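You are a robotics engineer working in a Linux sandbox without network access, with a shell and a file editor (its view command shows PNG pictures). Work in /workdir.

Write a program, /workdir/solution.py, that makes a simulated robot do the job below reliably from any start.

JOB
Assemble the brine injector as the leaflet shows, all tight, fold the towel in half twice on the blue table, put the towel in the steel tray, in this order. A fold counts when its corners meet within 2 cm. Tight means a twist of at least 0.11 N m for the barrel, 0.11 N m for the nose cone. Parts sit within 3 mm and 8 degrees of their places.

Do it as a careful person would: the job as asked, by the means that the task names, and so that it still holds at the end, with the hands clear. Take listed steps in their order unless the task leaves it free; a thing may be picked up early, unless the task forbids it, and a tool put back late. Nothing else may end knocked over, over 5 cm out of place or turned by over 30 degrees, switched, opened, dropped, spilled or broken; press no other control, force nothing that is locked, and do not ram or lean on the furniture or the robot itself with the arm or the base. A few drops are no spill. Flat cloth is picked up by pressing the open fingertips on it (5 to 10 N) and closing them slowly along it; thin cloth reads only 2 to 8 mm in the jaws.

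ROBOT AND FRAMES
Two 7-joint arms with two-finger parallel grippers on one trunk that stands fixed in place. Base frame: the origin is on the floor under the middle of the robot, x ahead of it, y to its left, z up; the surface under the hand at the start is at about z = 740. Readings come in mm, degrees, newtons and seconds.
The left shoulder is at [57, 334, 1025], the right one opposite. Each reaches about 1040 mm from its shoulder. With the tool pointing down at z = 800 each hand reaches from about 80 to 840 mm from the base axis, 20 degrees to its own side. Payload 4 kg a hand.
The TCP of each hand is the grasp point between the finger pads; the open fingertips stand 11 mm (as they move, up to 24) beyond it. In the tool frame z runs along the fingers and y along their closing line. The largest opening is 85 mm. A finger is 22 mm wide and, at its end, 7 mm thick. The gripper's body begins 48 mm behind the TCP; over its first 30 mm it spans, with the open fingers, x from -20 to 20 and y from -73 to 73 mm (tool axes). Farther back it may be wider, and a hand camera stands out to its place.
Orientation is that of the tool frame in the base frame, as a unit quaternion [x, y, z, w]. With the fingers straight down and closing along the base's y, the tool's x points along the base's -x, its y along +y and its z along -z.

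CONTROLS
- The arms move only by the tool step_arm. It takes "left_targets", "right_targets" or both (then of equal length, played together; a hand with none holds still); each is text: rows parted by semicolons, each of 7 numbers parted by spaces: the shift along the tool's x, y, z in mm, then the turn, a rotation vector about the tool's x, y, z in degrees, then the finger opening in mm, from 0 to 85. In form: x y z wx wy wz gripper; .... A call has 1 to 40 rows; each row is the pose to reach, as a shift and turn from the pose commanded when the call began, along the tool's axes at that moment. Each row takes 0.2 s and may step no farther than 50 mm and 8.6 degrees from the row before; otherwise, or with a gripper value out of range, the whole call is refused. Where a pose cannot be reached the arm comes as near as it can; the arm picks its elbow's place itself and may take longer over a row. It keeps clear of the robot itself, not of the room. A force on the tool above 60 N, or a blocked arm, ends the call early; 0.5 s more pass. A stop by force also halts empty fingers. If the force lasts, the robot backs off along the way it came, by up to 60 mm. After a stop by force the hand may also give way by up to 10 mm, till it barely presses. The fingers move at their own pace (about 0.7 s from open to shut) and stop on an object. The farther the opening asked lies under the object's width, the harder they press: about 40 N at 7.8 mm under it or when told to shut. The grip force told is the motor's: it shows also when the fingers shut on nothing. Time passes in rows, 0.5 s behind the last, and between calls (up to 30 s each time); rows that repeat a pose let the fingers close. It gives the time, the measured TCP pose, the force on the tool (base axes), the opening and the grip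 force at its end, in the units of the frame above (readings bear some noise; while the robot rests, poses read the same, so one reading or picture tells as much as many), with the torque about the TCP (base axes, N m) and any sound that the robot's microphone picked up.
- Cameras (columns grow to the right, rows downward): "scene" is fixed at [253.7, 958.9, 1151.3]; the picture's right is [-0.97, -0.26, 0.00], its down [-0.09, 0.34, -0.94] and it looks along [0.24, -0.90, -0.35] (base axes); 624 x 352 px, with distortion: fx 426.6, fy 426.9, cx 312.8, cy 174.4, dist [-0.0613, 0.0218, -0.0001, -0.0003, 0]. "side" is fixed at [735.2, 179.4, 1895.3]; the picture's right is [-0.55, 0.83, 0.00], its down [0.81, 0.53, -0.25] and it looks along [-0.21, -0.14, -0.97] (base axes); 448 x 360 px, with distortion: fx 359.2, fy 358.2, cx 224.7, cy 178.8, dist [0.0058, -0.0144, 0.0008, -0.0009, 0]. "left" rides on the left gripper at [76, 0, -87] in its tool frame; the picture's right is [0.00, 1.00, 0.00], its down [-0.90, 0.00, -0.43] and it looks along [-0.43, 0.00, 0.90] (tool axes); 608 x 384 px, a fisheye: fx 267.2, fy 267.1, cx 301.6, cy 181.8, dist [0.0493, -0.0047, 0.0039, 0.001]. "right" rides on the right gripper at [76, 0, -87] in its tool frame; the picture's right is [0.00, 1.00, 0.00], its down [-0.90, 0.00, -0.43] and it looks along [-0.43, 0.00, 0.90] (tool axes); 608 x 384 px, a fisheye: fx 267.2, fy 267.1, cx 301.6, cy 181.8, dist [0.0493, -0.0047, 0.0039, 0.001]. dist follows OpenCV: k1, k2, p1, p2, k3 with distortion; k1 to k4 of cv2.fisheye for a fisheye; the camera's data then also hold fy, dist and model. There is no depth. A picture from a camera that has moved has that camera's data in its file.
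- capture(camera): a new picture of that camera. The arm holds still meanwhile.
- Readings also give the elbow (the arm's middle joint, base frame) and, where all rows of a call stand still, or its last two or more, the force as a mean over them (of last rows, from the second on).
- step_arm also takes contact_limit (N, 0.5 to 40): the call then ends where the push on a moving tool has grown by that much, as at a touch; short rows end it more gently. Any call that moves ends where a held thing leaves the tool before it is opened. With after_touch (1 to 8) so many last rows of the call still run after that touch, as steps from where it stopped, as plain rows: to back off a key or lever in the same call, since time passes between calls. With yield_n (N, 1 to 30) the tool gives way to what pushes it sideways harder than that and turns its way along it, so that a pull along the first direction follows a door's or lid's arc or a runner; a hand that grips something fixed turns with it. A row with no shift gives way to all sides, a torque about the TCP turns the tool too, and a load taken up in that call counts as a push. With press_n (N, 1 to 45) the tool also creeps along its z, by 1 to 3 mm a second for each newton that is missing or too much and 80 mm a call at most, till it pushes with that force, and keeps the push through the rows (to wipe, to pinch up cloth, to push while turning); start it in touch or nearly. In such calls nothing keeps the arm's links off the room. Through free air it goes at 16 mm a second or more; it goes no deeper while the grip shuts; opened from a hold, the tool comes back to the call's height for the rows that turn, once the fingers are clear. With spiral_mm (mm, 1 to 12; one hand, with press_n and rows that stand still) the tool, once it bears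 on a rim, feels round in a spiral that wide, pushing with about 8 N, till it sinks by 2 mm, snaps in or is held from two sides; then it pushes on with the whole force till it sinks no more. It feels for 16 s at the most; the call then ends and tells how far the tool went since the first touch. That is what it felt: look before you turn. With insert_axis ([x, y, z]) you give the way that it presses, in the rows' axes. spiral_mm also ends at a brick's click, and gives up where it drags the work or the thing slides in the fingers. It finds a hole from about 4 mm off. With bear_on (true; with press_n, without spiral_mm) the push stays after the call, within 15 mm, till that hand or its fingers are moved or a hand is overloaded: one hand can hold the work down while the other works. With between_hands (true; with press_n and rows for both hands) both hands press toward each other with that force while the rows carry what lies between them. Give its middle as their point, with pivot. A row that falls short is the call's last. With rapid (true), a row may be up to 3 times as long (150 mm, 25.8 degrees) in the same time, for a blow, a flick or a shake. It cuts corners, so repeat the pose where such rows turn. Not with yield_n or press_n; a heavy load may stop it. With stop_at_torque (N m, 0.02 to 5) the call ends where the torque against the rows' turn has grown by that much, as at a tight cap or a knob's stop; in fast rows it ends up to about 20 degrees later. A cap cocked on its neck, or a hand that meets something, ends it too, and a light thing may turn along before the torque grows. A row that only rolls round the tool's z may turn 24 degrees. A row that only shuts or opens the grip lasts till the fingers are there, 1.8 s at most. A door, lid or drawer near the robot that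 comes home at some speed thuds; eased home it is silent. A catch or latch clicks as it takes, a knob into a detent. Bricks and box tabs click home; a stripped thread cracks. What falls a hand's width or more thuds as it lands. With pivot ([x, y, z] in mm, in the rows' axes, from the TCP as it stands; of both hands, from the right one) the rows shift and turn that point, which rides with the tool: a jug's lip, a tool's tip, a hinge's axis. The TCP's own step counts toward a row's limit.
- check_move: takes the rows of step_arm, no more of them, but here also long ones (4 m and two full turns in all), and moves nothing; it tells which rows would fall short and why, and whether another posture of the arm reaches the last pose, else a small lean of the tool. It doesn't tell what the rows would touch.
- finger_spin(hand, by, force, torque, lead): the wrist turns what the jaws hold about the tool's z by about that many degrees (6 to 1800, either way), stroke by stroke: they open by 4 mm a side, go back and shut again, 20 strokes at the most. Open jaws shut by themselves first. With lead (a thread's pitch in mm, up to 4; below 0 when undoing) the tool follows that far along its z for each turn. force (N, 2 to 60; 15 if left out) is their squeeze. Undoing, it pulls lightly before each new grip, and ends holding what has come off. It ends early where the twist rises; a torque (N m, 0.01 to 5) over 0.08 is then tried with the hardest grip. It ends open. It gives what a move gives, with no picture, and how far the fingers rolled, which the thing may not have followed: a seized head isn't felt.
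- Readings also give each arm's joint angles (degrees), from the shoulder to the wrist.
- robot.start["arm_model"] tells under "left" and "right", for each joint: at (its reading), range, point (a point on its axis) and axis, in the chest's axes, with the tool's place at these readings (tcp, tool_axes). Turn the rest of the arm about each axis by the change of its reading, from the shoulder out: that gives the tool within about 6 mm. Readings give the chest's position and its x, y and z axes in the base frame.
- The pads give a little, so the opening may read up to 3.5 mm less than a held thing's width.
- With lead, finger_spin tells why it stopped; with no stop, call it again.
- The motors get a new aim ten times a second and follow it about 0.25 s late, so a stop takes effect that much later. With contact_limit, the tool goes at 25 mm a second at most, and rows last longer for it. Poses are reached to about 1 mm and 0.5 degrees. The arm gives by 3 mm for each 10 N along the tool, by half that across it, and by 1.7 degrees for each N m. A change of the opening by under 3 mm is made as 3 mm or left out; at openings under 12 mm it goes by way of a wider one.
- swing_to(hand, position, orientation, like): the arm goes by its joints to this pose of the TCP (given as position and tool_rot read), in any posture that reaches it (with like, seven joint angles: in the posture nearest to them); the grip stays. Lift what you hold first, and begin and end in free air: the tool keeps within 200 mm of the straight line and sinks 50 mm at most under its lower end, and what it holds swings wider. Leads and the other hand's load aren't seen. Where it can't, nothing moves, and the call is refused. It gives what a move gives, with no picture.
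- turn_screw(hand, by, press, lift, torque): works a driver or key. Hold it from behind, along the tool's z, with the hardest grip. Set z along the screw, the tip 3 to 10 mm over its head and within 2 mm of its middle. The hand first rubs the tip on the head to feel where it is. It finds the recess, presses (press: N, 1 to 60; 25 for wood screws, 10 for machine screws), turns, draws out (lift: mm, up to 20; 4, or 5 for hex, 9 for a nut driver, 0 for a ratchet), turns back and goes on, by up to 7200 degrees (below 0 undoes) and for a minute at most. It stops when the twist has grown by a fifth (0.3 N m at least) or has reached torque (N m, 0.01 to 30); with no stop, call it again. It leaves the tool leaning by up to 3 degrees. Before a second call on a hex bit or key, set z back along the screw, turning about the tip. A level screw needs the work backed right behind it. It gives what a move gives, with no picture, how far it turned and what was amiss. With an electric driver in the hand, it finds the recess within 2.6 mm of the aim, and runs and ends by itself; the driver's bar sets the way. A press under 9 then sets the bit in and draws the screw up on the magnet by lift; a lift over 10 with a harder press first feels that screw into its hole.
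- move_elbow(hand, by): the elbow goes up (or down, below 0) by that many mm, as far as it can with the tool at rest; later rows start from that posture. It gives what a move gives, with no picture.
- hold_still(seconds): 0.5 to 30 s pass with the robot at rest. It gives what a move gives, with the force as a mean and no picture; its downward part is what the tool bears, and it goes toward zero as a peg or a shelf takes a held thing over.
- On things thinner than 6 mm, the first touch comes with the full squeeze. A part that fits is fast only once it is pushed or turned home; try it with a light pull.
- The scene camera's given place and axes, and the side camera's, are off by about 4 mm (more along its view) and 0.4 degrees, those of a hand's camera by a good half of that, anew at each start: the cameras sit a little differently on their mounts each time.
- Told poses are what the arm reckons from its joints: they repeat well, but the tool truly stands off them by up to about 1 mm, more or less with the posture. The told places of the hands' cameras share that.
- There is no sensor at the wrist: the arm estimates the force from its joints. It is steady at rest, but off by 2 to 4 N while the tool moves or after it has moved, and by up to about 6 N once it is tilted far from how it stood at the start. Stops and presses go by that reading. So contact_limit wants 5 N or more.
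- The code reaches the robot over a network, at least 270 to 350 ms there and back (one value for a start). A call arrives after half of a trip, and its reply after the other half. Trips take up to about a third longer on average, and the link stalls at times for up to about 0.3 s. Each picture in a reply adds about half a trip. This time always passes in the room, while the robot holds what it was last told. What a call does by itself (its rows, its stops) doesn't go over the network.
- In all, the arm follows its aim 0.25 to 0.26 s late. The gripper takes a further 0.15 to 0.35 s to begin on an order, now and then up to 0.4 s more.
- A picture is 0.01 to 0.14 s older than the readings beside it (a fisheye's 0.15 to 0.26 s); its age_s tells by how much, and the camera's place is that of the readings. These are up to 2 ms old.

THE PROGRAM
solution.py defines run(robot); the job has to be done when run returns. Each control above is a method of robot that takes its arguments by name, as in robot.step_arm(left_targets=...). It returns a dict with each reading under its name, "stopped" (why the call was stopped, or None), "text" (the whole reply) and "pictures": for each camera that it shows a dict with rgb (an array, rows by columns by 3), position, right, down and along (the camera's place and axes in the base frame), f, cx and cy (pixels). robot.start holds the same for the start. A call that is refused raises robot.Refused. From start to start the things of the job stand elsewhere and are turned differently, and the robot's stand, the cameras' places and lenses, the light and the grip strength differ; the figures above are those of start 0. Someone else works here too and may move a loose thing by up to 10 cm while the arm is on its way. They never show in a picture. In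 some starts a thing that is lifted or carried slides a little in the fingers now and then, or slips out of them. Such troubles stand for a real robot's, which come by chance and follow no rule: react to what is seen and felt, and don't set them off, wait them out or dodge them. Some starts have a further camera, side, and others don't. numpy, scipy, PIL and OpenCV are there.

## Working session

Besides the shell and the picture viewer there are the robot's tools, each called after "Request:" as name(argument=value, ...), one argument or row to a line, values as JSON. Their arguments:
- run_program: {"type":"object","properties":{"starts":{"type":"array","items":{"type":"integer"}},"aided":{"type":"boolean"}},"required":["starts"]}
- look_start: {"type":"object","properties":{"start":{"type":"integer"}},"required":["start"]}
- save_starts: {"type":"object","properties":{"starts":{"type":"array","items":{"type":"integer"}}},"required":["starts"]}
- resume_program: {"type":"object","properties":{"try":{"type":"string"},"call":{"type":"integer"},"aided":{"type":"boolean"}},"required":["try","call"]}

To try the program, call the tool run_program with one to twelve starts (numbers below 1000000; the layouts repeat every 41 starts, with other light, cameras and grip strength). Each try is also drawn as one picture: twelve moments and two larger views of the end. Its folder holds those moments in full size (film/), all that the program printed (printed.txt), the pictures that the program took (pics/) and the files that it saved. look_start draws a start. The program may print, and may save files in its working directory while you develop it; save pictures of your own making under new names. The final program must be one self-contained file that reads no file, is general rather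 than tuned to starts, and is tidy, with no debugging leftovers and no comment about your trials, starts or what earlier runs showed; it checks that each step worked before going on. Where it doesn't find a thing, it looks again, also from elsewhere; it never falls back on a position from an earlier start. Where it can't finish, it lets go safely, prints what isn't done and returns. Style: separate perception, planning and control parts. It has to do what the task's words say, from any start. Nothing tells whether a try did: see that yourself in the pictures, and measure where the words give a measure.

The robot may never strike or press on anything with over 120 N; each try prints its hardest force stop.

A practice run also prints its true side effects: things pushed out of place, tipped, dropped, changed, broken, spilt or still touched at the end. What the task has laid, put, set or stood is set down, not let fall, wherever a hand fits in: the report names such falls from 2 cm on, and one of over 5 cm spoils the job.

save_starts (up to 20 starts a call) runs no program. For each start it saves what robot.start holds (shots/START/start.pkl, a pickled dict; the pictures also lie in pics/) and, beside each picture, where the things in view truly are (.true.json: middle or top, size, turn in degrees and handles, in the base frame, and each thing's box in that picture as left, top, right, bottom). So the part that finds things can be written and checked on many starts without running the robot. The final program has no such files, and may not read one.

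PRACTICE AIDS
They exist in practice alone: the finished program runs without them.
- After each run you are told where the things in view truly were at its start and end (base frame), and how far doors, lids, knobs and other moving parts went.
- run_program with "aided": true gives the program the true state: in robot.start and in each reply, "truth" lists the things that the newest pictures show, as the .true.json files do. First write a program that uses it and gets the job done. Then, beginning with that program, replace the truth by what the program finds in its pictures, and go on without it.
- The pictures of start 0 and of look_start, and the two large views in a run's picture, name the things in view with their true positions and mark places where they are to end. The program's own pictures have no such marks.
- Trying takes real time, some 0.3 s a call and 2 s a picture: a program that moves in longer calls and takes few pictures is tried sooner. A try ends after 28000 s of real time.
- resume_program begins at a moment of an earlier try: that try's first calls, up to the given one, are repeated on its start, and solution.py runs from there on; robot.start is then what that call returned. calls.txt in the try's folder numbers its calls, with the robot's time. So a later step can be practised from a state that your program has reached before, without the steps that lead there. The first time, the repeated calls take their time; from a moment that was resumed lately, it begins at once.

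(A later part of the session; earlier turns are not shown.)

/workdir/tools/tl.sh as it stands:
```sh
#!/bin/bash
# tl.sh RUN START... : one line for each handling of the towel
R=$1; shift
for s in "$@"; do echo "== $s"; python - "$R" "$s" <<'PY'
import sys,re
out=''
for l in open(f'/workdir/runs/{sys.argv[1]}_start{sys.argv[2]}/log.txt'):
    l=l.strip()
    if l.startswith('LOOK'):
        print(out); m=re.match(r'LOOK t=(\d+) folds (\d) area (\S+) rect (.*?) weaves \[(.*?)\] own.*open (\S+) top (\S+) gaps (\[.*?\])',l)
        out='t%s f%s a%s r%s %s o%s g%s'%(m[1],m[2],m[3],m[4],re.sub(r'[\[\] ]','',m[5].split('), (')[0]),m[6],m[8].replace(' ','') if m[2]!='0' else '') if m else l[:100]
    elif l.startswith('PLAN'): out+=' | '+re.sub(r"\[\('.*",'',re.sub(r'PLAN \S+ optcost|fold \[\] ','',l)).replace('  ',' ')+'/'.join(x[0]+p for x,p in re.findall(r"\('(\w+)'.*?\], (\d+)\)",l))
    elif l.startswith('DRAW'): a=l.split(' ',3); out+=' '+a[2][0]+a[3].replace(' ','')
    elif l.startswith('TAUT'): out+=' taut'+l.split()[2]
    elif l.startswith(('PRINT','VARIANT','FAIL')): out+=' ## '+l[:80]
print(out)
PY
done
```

```bash
cd /workdir; head -1 runs/019_start28/log.txt; stat -c '%y' runs/019_start28/log.txt runs/019_start40/log.txt; for s in 28 0 35 16 6 23 29; do d=runs/019_start$s; echo "== $d"; grep -h "=====\|PRINT\|^END" $d/log.txt | cut -c1-90 | tr '\n' ';' | sed 's/===== //g; s/ seat t=/@/g'; echo; done; tools/tl.sh 019 28 0 16 6 23 29 | cut -c1-230
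```

```text
START 28 1798384775.0076756
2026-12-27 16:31:47.098264732 +0000
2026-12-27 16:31:44.634757814 +0000
== runs/019_start28
return spring aside t=45;plunger@110;dose collar@169;return spring@236;winged cap@296;piston@370;barrel@428;nose cone@576;needle@712;needle guard@760;wide nozzle@910;PRINT assembled at 971;PRINT fold 1  seen True true 2 in 0.00;PRINT fold 2  seen False true 42 in 0.00;PRINT time up at 1417;
== runs/019_start0
plunger@38;dose collar@115;return spring@182;winged cap@262;piston@315;barrel@359;nose cone@533;needle@686;needle guard@746;wide nozzle@808;PRINT assembled at 860;PRINT fold 1  seen True true 6 in 0.00;PRINT fold 2  seen False true 28 in 0.00;PRINT time up at 1386;
== runs/019_start35
plunger@44;dose collar@160;return spring@235;winged cap@312;piston@361;barrel@429;nose cone@598;needle@736;needle guard@801;PRINT At the needle guard: the needle guard is not on its seat;PRINT At the needle guard: the hand got no hold of the needle guard;PRINT At the needle guard: an arm was stopped on its way: stopped in row 3 (left hand): th;PRINT At the needle guard: the hand got no hold of the needle guard;PRINT At the needle guard: no hand can get at the needle guard;PRINT At the needle guard: the hand got no hold of the needle guard;PRINT At the needle guard: no hand can get at the needle guard;PRINT At the needle guard: the hand got no hold of the needle guard;PRINT At the needle guard: the hand got no hold of the needle guard;PRINT At the needle guard: no hand can get at the needle guard;PRINT At the needle guard: the hand got no hold of the needle guard;PRINT At the needle guard: the hand got no hold of the needle guard;PRINT FAIL <run_path>.Failure: the needle guard is not to be found;END t=1393 cpu 220;
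== runs/019_start16
plunger@45;dose collar@165;return spring@243;winged cap@356;piston@406;barrel@464;nose cone@602;needle@730;needle guard@788;wide nozzle@897;PRINT assembled at 988;PRINT fold 1  seen True true 5 in 0.00;PRINT fold 2  seen False true 120 in 0.00;PRINT fold 1  seen True true 23 in 0.00;PRINT time up at 1497;
== runs/019_start6
piston aside t=38;plunger@107;dose collar@169;return spring@211;winged cap@263;PRINT At the winged cap: the hand got no hold of the winged cap;piston@358;barrel@416;nose cone@577;needle@717;needle guard@790;wide nozzle@938;PRINT assembled at 1022;PRINT fold 1  seen True true 19 in 0.00;PRINT fold 2  seen False true 34 in 0.00;PRINT time up at 1464;
== runs/019_start23
plunger@43;dose collar@136;return spring@201;winged cap@250;piston@300;barrel@358;PRINT At the barrel: the thread of the barrel does not take;nose cone@672;needle@811;needle guard@858;wide nozzle@962;PRINT assembled at 1026;PRINT time up at 1429;
== runs/019_start29
wide nozzle aside t=44;PRINT At the wide nozzle: no hand can get at the wide nozzle;plunger@244;dose collar@303;return spring@349;winged cap@412;piston@496;barrel@555;PRINT At the barrel: the thread of the barrel does not take;nose cone@896;needle@1046;needle guard@1103;wide nozzle@1169;PRINT assembled at 1227;PRINT fold 1  seen False true 37 in 0.00;PRINT time up at 1572;
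== 28
 ## PRINT assembled at 971
t979 f0 a0.33 r208 184 0 (1,1,1,0.2,0.0,0.0,0.0 o0.31 g |  33.3 span -170 drop 305 lean 0 - front 77 way 0 r0/l14 T[2.7,2.3] T[2.7,2.3] taut308 T[2.7,2.3] T[2.7,2.3]
t1039 f0 a0.44 r89 140 0 (14,5,4,0.4,0.1,0.3,0.0) o0.42 g |  28.5 span -194 drop 305 lean 0 - front 56 way 0 r0/l0 T[3.4,2.3] T[3.4,2.3] taut228 T[3.4,2.3] T[3.4,2.3]
t1103 f0 a0.80 r278 293 0 (34,6,7,1.0,0.0,0.8,0.4) o0.76 g |  1.4 span 248 drop 308 lean 0 - front 18 way 0 r0/l0 T[2.3,2.3] T[2.3,2.3] T[2.3,2.3]
t1145 f0 a0.93 r320 296 0 (42,6,7,1.0,0.0,0.8,0.8) o0.88 g |  -16.3 fold [290. 175.] span 253 drop 159 lean 30 - front -179 way 180 l0/r0 T[2.3,2.3] T[2.3,2.3] T[2.3,2.3]
t1178 f1 a0.53 r181 300 6 (21,3,7,0.0,1.0,0.4,0.4) o0.51 g[2,3,293,294,295,296] ## PRINT fold 1  seen True true 2 in 0.00 |  0.5 fold [175. 145.] span 139 drop 110 lean 30 - front 91 way 90 l0/r14 T[3.4,5.3] T[3.4,3.4] T[3.4,3.4]
t1230 f2 a0.30 r170 185 51 (9,3,3,0.0,0.4,0.4,0.0) o0.29 g[4,12,13,39,41,42] ## PRINT fold 2  seen False true 42 in 0.00 |  19.4 span -137 drop 305 lean 0 - front 2 way 0 r14/l0 T[2.3,4.9] T[2.3,4.9] taut308 T[2.3,2.3] T[2.3,2.3]
t1294 f0 a0.26 r73 224 0 (1,1,1,0.0,0.1,0.0,0.0 o0.26 g |  30.6 span -133 drop 305 lean 0 - front -13 way 0 r14/l0 F[0.0,2.3]
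t1327 f0 a0.28 r70 225 0 (3,2,2,0.1,0.1,0.1,0.1) o0.27 g |  26.6 span -180 drop 305 lean 0 - front 18 way 0 r0/l0 T[3.0,2.3] T[3.0,2.3] taut241 T[3.0,2.3] T[3.0,2.3]
t1384 f0 a0.40 r209 141 0 (4,4,1,0.0,0.0,0.0,0.0 o0.39 g |  21.3 span -167 drop 305 lean 0 - front 17 way 0 r14/l0 T[3.0,2.3] T[3.0,2.3] taut310 T[3.0,2.3] ## PRINT time up at 1417
== 0
 ## PRINT assembled at 860
t866 f0 a0.32 r197 187 0 (1,1,1,0.0,0.1,0.2,0.0 o0.3 g |  32.9 span -148 drop 305 lean 30 - front 69 way 0 r14/l14 T[6.4,2.4] T[4.0,2.4] taut307 T[3.6,2.4] T[3.6,2.4]
t927 f0 a0.38 r214 140 0 (13,5,4,0.0,0.1,0.7,0.0) o0.42 g |  24.2 span 182 drop 334 lean 0 - front -47 way 0 r0/l0 T[2.8,2.4] T[2.8,2.4] T[2.8,2.4]
t987 f0 a0.45 r138 262 0 (6,3,3,0.1,0.0,0.0,0.0 o0.43 g |  37.9 span -193 drop 305 lean 30 - front 87 way 0 r14/l0 T[2.4,2.0] T[2.4,2.0] taut201 T[2.4,1.6] T[2.4,1.6]
t1043 f0 a0.61 r260 237 0 (20,4,5,0.8,0.0,0.6,0.1 o0.58 g |  8.7 span 177 drop 321 lean 0 - front 12 way 0 r0/l0 T[2.0,2.4] T[2.0,2.4] T[2.0,2.4]
t1088 f0 a0.86 r315 288 0 (40,7,7,0.8,0.6,0.8,0.0) o0.82 g |  8.3 span 177 drop 321 lean 0 - front 4 way 0 r0/l0 T[2.0,2.4] T[2.0,2.4] T[2.0,2.4]
t1127 f0 a0.94 r329 297 0 (46,8,7,1.0,0.2,0.3,0.9) o0.89 g |  -15.2 fold [290. 175.] span 255 drop 159 lean 30 - front 180 way 180 l0/r0 T[2.0,2.4] T[2.0,2.4] T[2.0,2.4]
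t1162 f1 a0.54 r183 302 12 (21,3,7,0.0,1.0,0.4,0.4) o0.5 g[3,6,292,295,298,301] ## PRINT fold 1  seen True true 6 in 0.00 |  0.5 fold [175. 145.] span 139 drop 110 lean 30 - front 90 way 90 l0/r14 T[5.2,6.4] T[4.0,3.6] T[4.0,3.6]
t1212 f2 a0.29 r162 185 31 (9,3,3,0.0,0.5,0.4,0.0) o0.27 g[4,8,10,18,26,27] ## PRINT fold 2  seen False true 28 in 0.00 |  34.3 span -109 drop 305 lean 0 - front -31 way 0 r14/l14 F[2.8,0.0]
t1281 f0 a0.28 r160 183 0 (7,3,3,0.0,0.2,0.3,0.0) o0.26 g |  24.9 span -122 drop 305 lean 55 - front -1 way 0 r26/l14 T[3.2,2.8] T[2.8,2.8] taut128 T[2.8,2.8] T[2.4,2.8]
t1344 f0 a0.28 r162 201 0 (6,3,3,0.1,0.0,0.0,0.2) o0.27 g |  29.8 span -178 drop 305 lean 0 - front 26 way 0 r14/l0 T[5.6,2.4] T[5.6,2.4] taut301 ## PRINT time up at 1386
== 16
 ## PRINT assembled at 988
t994 f0 a0.36 r227 184 0 (1,1,1,0.0,0.0,0.2,0.0 o0.34 g |  26.0 span -198 drop 305 lean 30 - front 60 way 0 r14/l14 T[2.4,2.4] T[2.4,2.4] taut309 T[2.4,2.4] T[2.4,2.4]
t1045 f0 a0.43 r86 93 0 (12,4,5,0.6,0.0,0.3,0.1 o0.41 g |  20.0 span 178 drop 321 lean 30 - front 51 way 0 r0/l0 T[2.4,2.4] T[2.4,2.4] T[2.4,2.4]
t1101 f0 a0.93 r327 294 0 (48,7,7,0.2,0.3,0.9,0.9) o0.91 g |  -22.8 fold [290. 175.] span 252 drop 159 lean 0 - front -178 way 180 l0/r0 T[2.4,2.4] T[2.4,2.4] T[2.4,2.4]
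t1145 f1 a0.53 r183 300 8 (21,3,7,0.0,1.0,0.4,0.4) o0.51 g[4,5,294,296,298,300] ## PRINT fold 1  seen True true 5 in 0.00 |  0.6 fold [175. 145.] span 139 drop 110 lean 30 - front -90 way -90 l14/r0 T[10.3,10.0] T[10.3,10.0] T[10.
t1196 f2 a0.33 r178 196 77 (11,4,3,0.1,0.5,0.0,0.4) o0.31 g[6,62,66,68,119,119] ## PRINT fold 2  seen False true 120 in 0.00 |  31.9 span -113 drop 305 lean 30 - front 59 way 0 r14/l0 T[4.0,2.4] T[4.0,2.4] taut287 T[4.0,2.4] T[3.6
t1265 f0 a0.44 r137 288 0 (8,4,3,0.0,0.2,0.3,0.3 o0.44 g |  29.5 span -252 drop 305 lean 30 - front 17 way 0 r0/l0 T[2.9,2.9] T[2.9,2.9] taut309 T[2.4,2.9] T[2.4,2.9]
t1314 f0 a0.55 r151 335 0 (9,5,2,0.2,0.0,0.1,0.1 o0.54 g |  34.5 span -130 drop 305 lean 30 - front 3 way 0 r26/l0 T[1.9,1.9] T[1.9,1.9] taut305 T[1.9,1.9] T[1.9,1.9]
t1371 f0 a0.49 r241 256 0 (9,3,4,0.5,0.1,0.0,0.1 o0.47 g |  20.6 span 176 drop 321 lean 30 - front -40 way 0 r14/l0 T[2.4,2.4] T[2.4,2.4] T[2.4,2.4]
t1415 f0 a0.92 r326 295 0 (47,8,7,0.3,0.3,0.8,0.8) o0.88 g |  -12.8 fold [290. 175.] span 252 drop 159 lean 0 - front -179 way 180 l0/r0 T[2.4,2.4] T[2.4,2.4] T[2.4,2.4]
t1455 f1 a0.53 r182 299 6 (21,3,7,0.0,1.0,0.4,0.4) o0.5 g[17,23,264,280,281,297] ## PRINT fold 1  seen True true 23 in 0.00 |  1.5 fold [175. 145.] span 139 drop 110 lean 0 - front -91 way -60 r14/l0 T[4.0,4.8] T[4.0,4.8] T[4.0,4.
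== 6
 ## PRINT At the winged cap: the hand got no hold of the winged cap ## PRINT assembled at 1022
t1028 f0 a0.32 r212 168 0 (3,2,2,0.0,0.0,0.3,0.0) o0.3 g |  40.7 span -158 drop 305 lean 0 - front 69 way 0 r0/l14 T[2.1,8.8] T[2.1,8.8] taut288
t1091 f0 a0.28 r187 162 0 (2,1,2,0.0,0.0,0.0,0.0 o0.28 g |  65.3 span 0 drop 390 lean 30 - front 114 way 90 r0 T[2.4] T[2.4] T[2.1]
t1127 f0 a0.54 r318 176 0 (3,3,1,0.0,0.0,0.2,0.0 o0.51 g |  31.0 span -135 drop 305 lean 0 - front 57 way 0 r14/l0 T[2.1,2.4] T[2.1,2.4] taut231 T[2.1,2.4] T[2.1,2.4]
t1190 f0 a0.89 r310 295 0 (49,7,7,1.0,0.1,0.8,0.9) o0.85 g |  -23.3 fold [290. 175.] span 252 drop 159 lean 30 - front 179 way 180 l0/r0 T[2.4,2.1] T[2.4,2.1] T[2.4,2.1]
t1222 f1 a0.53 r181 301 6 (21,3,7,0.0,1.0,0.4,0.4) o0.51 g[12,22,279,280,294,295] ## PRINT fold 1  seen True true 19 in 0.00 |  0.5 fold [175. 145.] span 139 drop 110 lean 30 - front 91 way 90 l0/r14 T[3.8,3.5] T[3.8,3.5] T[3.8,3.
t1277 f2 a0.29 r161 185 26 (9,3,3,0.0,0.5,0.0,0.4) o0.27 g[9,15,19,23,28,34] ## PRINT fold 2  seen False true 34 in 0.00 |  25.8 span -122 drop 305 lean 0 - front -2 way 0 r14/l14 T[2.4,7.3] F[2.1,0.0]
t1342 f0 a0.33 r130 302 0 (8,3,5,0.2,0.1,0.2,0.0) o0.32 g |  60.5 span -241 drop 305 lean 30 - front 93 way 0 r14/l0 T[1.8,6.6] T[1.8,2.8] taut249 T[1.8,2.8] T[1.8,2.8]
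t1407 f0 a0.36 r162 253 0 (6,3,3,0.0,0.0,0.4,0.0 o0.34 g |  40.1 span -135 drop 305 lean 0 - front -35 way 0 r14/l14 T[2.8,3.1] T[2.4,3.1] taut137 T[2.4,3.1] T[2.4,3.1] ## PRINT time up at 1464
== 23
 ## PRINT At the barrel: the thread of the barrel does not take ## PRINT assembled at 1026
t1032 f0 a0.31 r189 170 0 (1,1,1,0.2,0.0,0.0,0.0 o0.29 g |  34.3 span -146 drop 305 lean 0 - front -111 way 0 r14/l14 T[2.4,4.8] T[2.4,4.0] taut287 F[2.4,4.0]
t1123 f0 a0.32 r170 130 0 (7,3,4,0.6,0.1,0.0,0.2) o0.34 g |  27.5 span 139 drop 333 lean 0 - front 34 way 0 r0/l14 T[2.0,4.8] T[2.0,4.8] T[2.0,4.8]
t1201 f0 a0.38 r123 97 0 (2,2,1,0.1,0.0,0.1,0.0 o0.36 g |  28.6 span -231 drop 305 lean 0 - front 48 way 0 r0/l14 T[2.9,5.9] T[2.9,5.9] taut302 T[2.9,5.5] T[2.9,5.5]
t1252 f0 a0.26 r178 219 0 (1,1,1,0.2,0.0,0.1,0.0) o0.27 g |  37.0 span -170 drop 305 lean 30 - front 9 way 0 r14/l0 T[4.4,2.0] T[4.4,2.0] taut213 T[4.0,1.5] T[4.0,1.5]
t1308 f0 a0.29 r110 154 0 (2,1,2,0.0,0.0,0.0,0.0 o0.29 g |  42.1 span -138 drop 305 lean 30 - front -53 way 0 r14/l14 T[1.5,2.4] T[1.5,2.4] taut307 T[1.5,2.4] T[1.5,2.4]
t1365 f0 a0.38 r126 255 0 (10,2,7,1.0,0.0,0.3,0.1) o0.38 g |  7.5 span 248 drop 308 lean 0 - front 29 way 0 r0/l0 T[2.4,2.4] T[2.4,2.4] T[2.4,2.4]
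t1414 f0 a0.90 r313 291 0 (45,7,7,1.0,0.5,0.8,0.8) o0.86 g |  -15.3 fold [290. 175.] span 250 drop 159 lean 30 - front 179 way 180 l0/r0 ## PRINT time up at 1429
== 29
 ## PRINT At the wide nozzle: no hand can get at the wide nozzle ## PRINT At the barrel: the thread of the barrel does not take ## PRINT assembled at 1227
t1233 f0 a0.36 r204 212 0 (3,2,2,0.4,0.0,0.2,0.0) o0.33 g |  28.8 span -180 drop 305 lean 0 - front 41 way 0 r0/l14 T[2.4,2.4] T[2.4,2.4] taut285 T[2.4,2.4] T[2.4,2.4]
t1283 f0 a0.97 r291 341 0 (40,8,7,0.6,0.8,1.0,0.7) o0.87 g |  23.3 span 305 drop 247 lean 30 SPREAD front -179 way 180 l14/r0 T[2.4,2.4] T[1.9,2.4] T[2.4,2.4] T[2.4,2.4]
t1336 f0 a1.04 r293 357 0 (55,8,7,0.8,0.8,0.8,1.0) o0.97 g |  -23.5 fold [290. 175.] span 252 drop 159 lean 30 - front 90 way 90 r14/l14 F[1.9,0.0]
t1371 f0 a0.99 r294 334 0 (55,8,7,0.6,0.9,0.8,1.0) o0.91 g |  -16.8 fold [290. 175.] span 252 drop 159 lean 0 - front -86 way -30 r14/l14 T[2.4,2.4] T[2.4,2.4] T[2.4,2.4]
t1416 f1 a0.60 r184 313 128 (21,3,7,0.4,0.1,0.4,0.0) o0.52 g[31,37,263,292,294,322] ## PRINT fold 1  seen False true 37 in 0.00 |  23.2 span 248 drop 272 lean 0 - front -28 way 0 r0/l0 T[4.8,3.1] T[4.8,3.1] T[4.8,3.1]
t1465 f0 a0.29 r94 316 0 (7,1,7,0.0,1.0,0.2,0.0) o0.26 g |  33.2 span 250 drop 308 lean 0 - front -2 way 0 r0/l14 T[2.4,4.3] T[2.4,4.3] T[2.4,4.3]
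t1526 f0 a0.55 r210 300 0 (8,3,4,0.4,0.0,0.4,0.0 o0.5 g |  35.0 span -241 drop 305 lean 0 - front 45 way 0 r0/l14 T[3.1,1.9] T[3.1,1.9] taut256 T[3.1,1.9] T[3.1,2.4] ## PRINT time up at 1572
```

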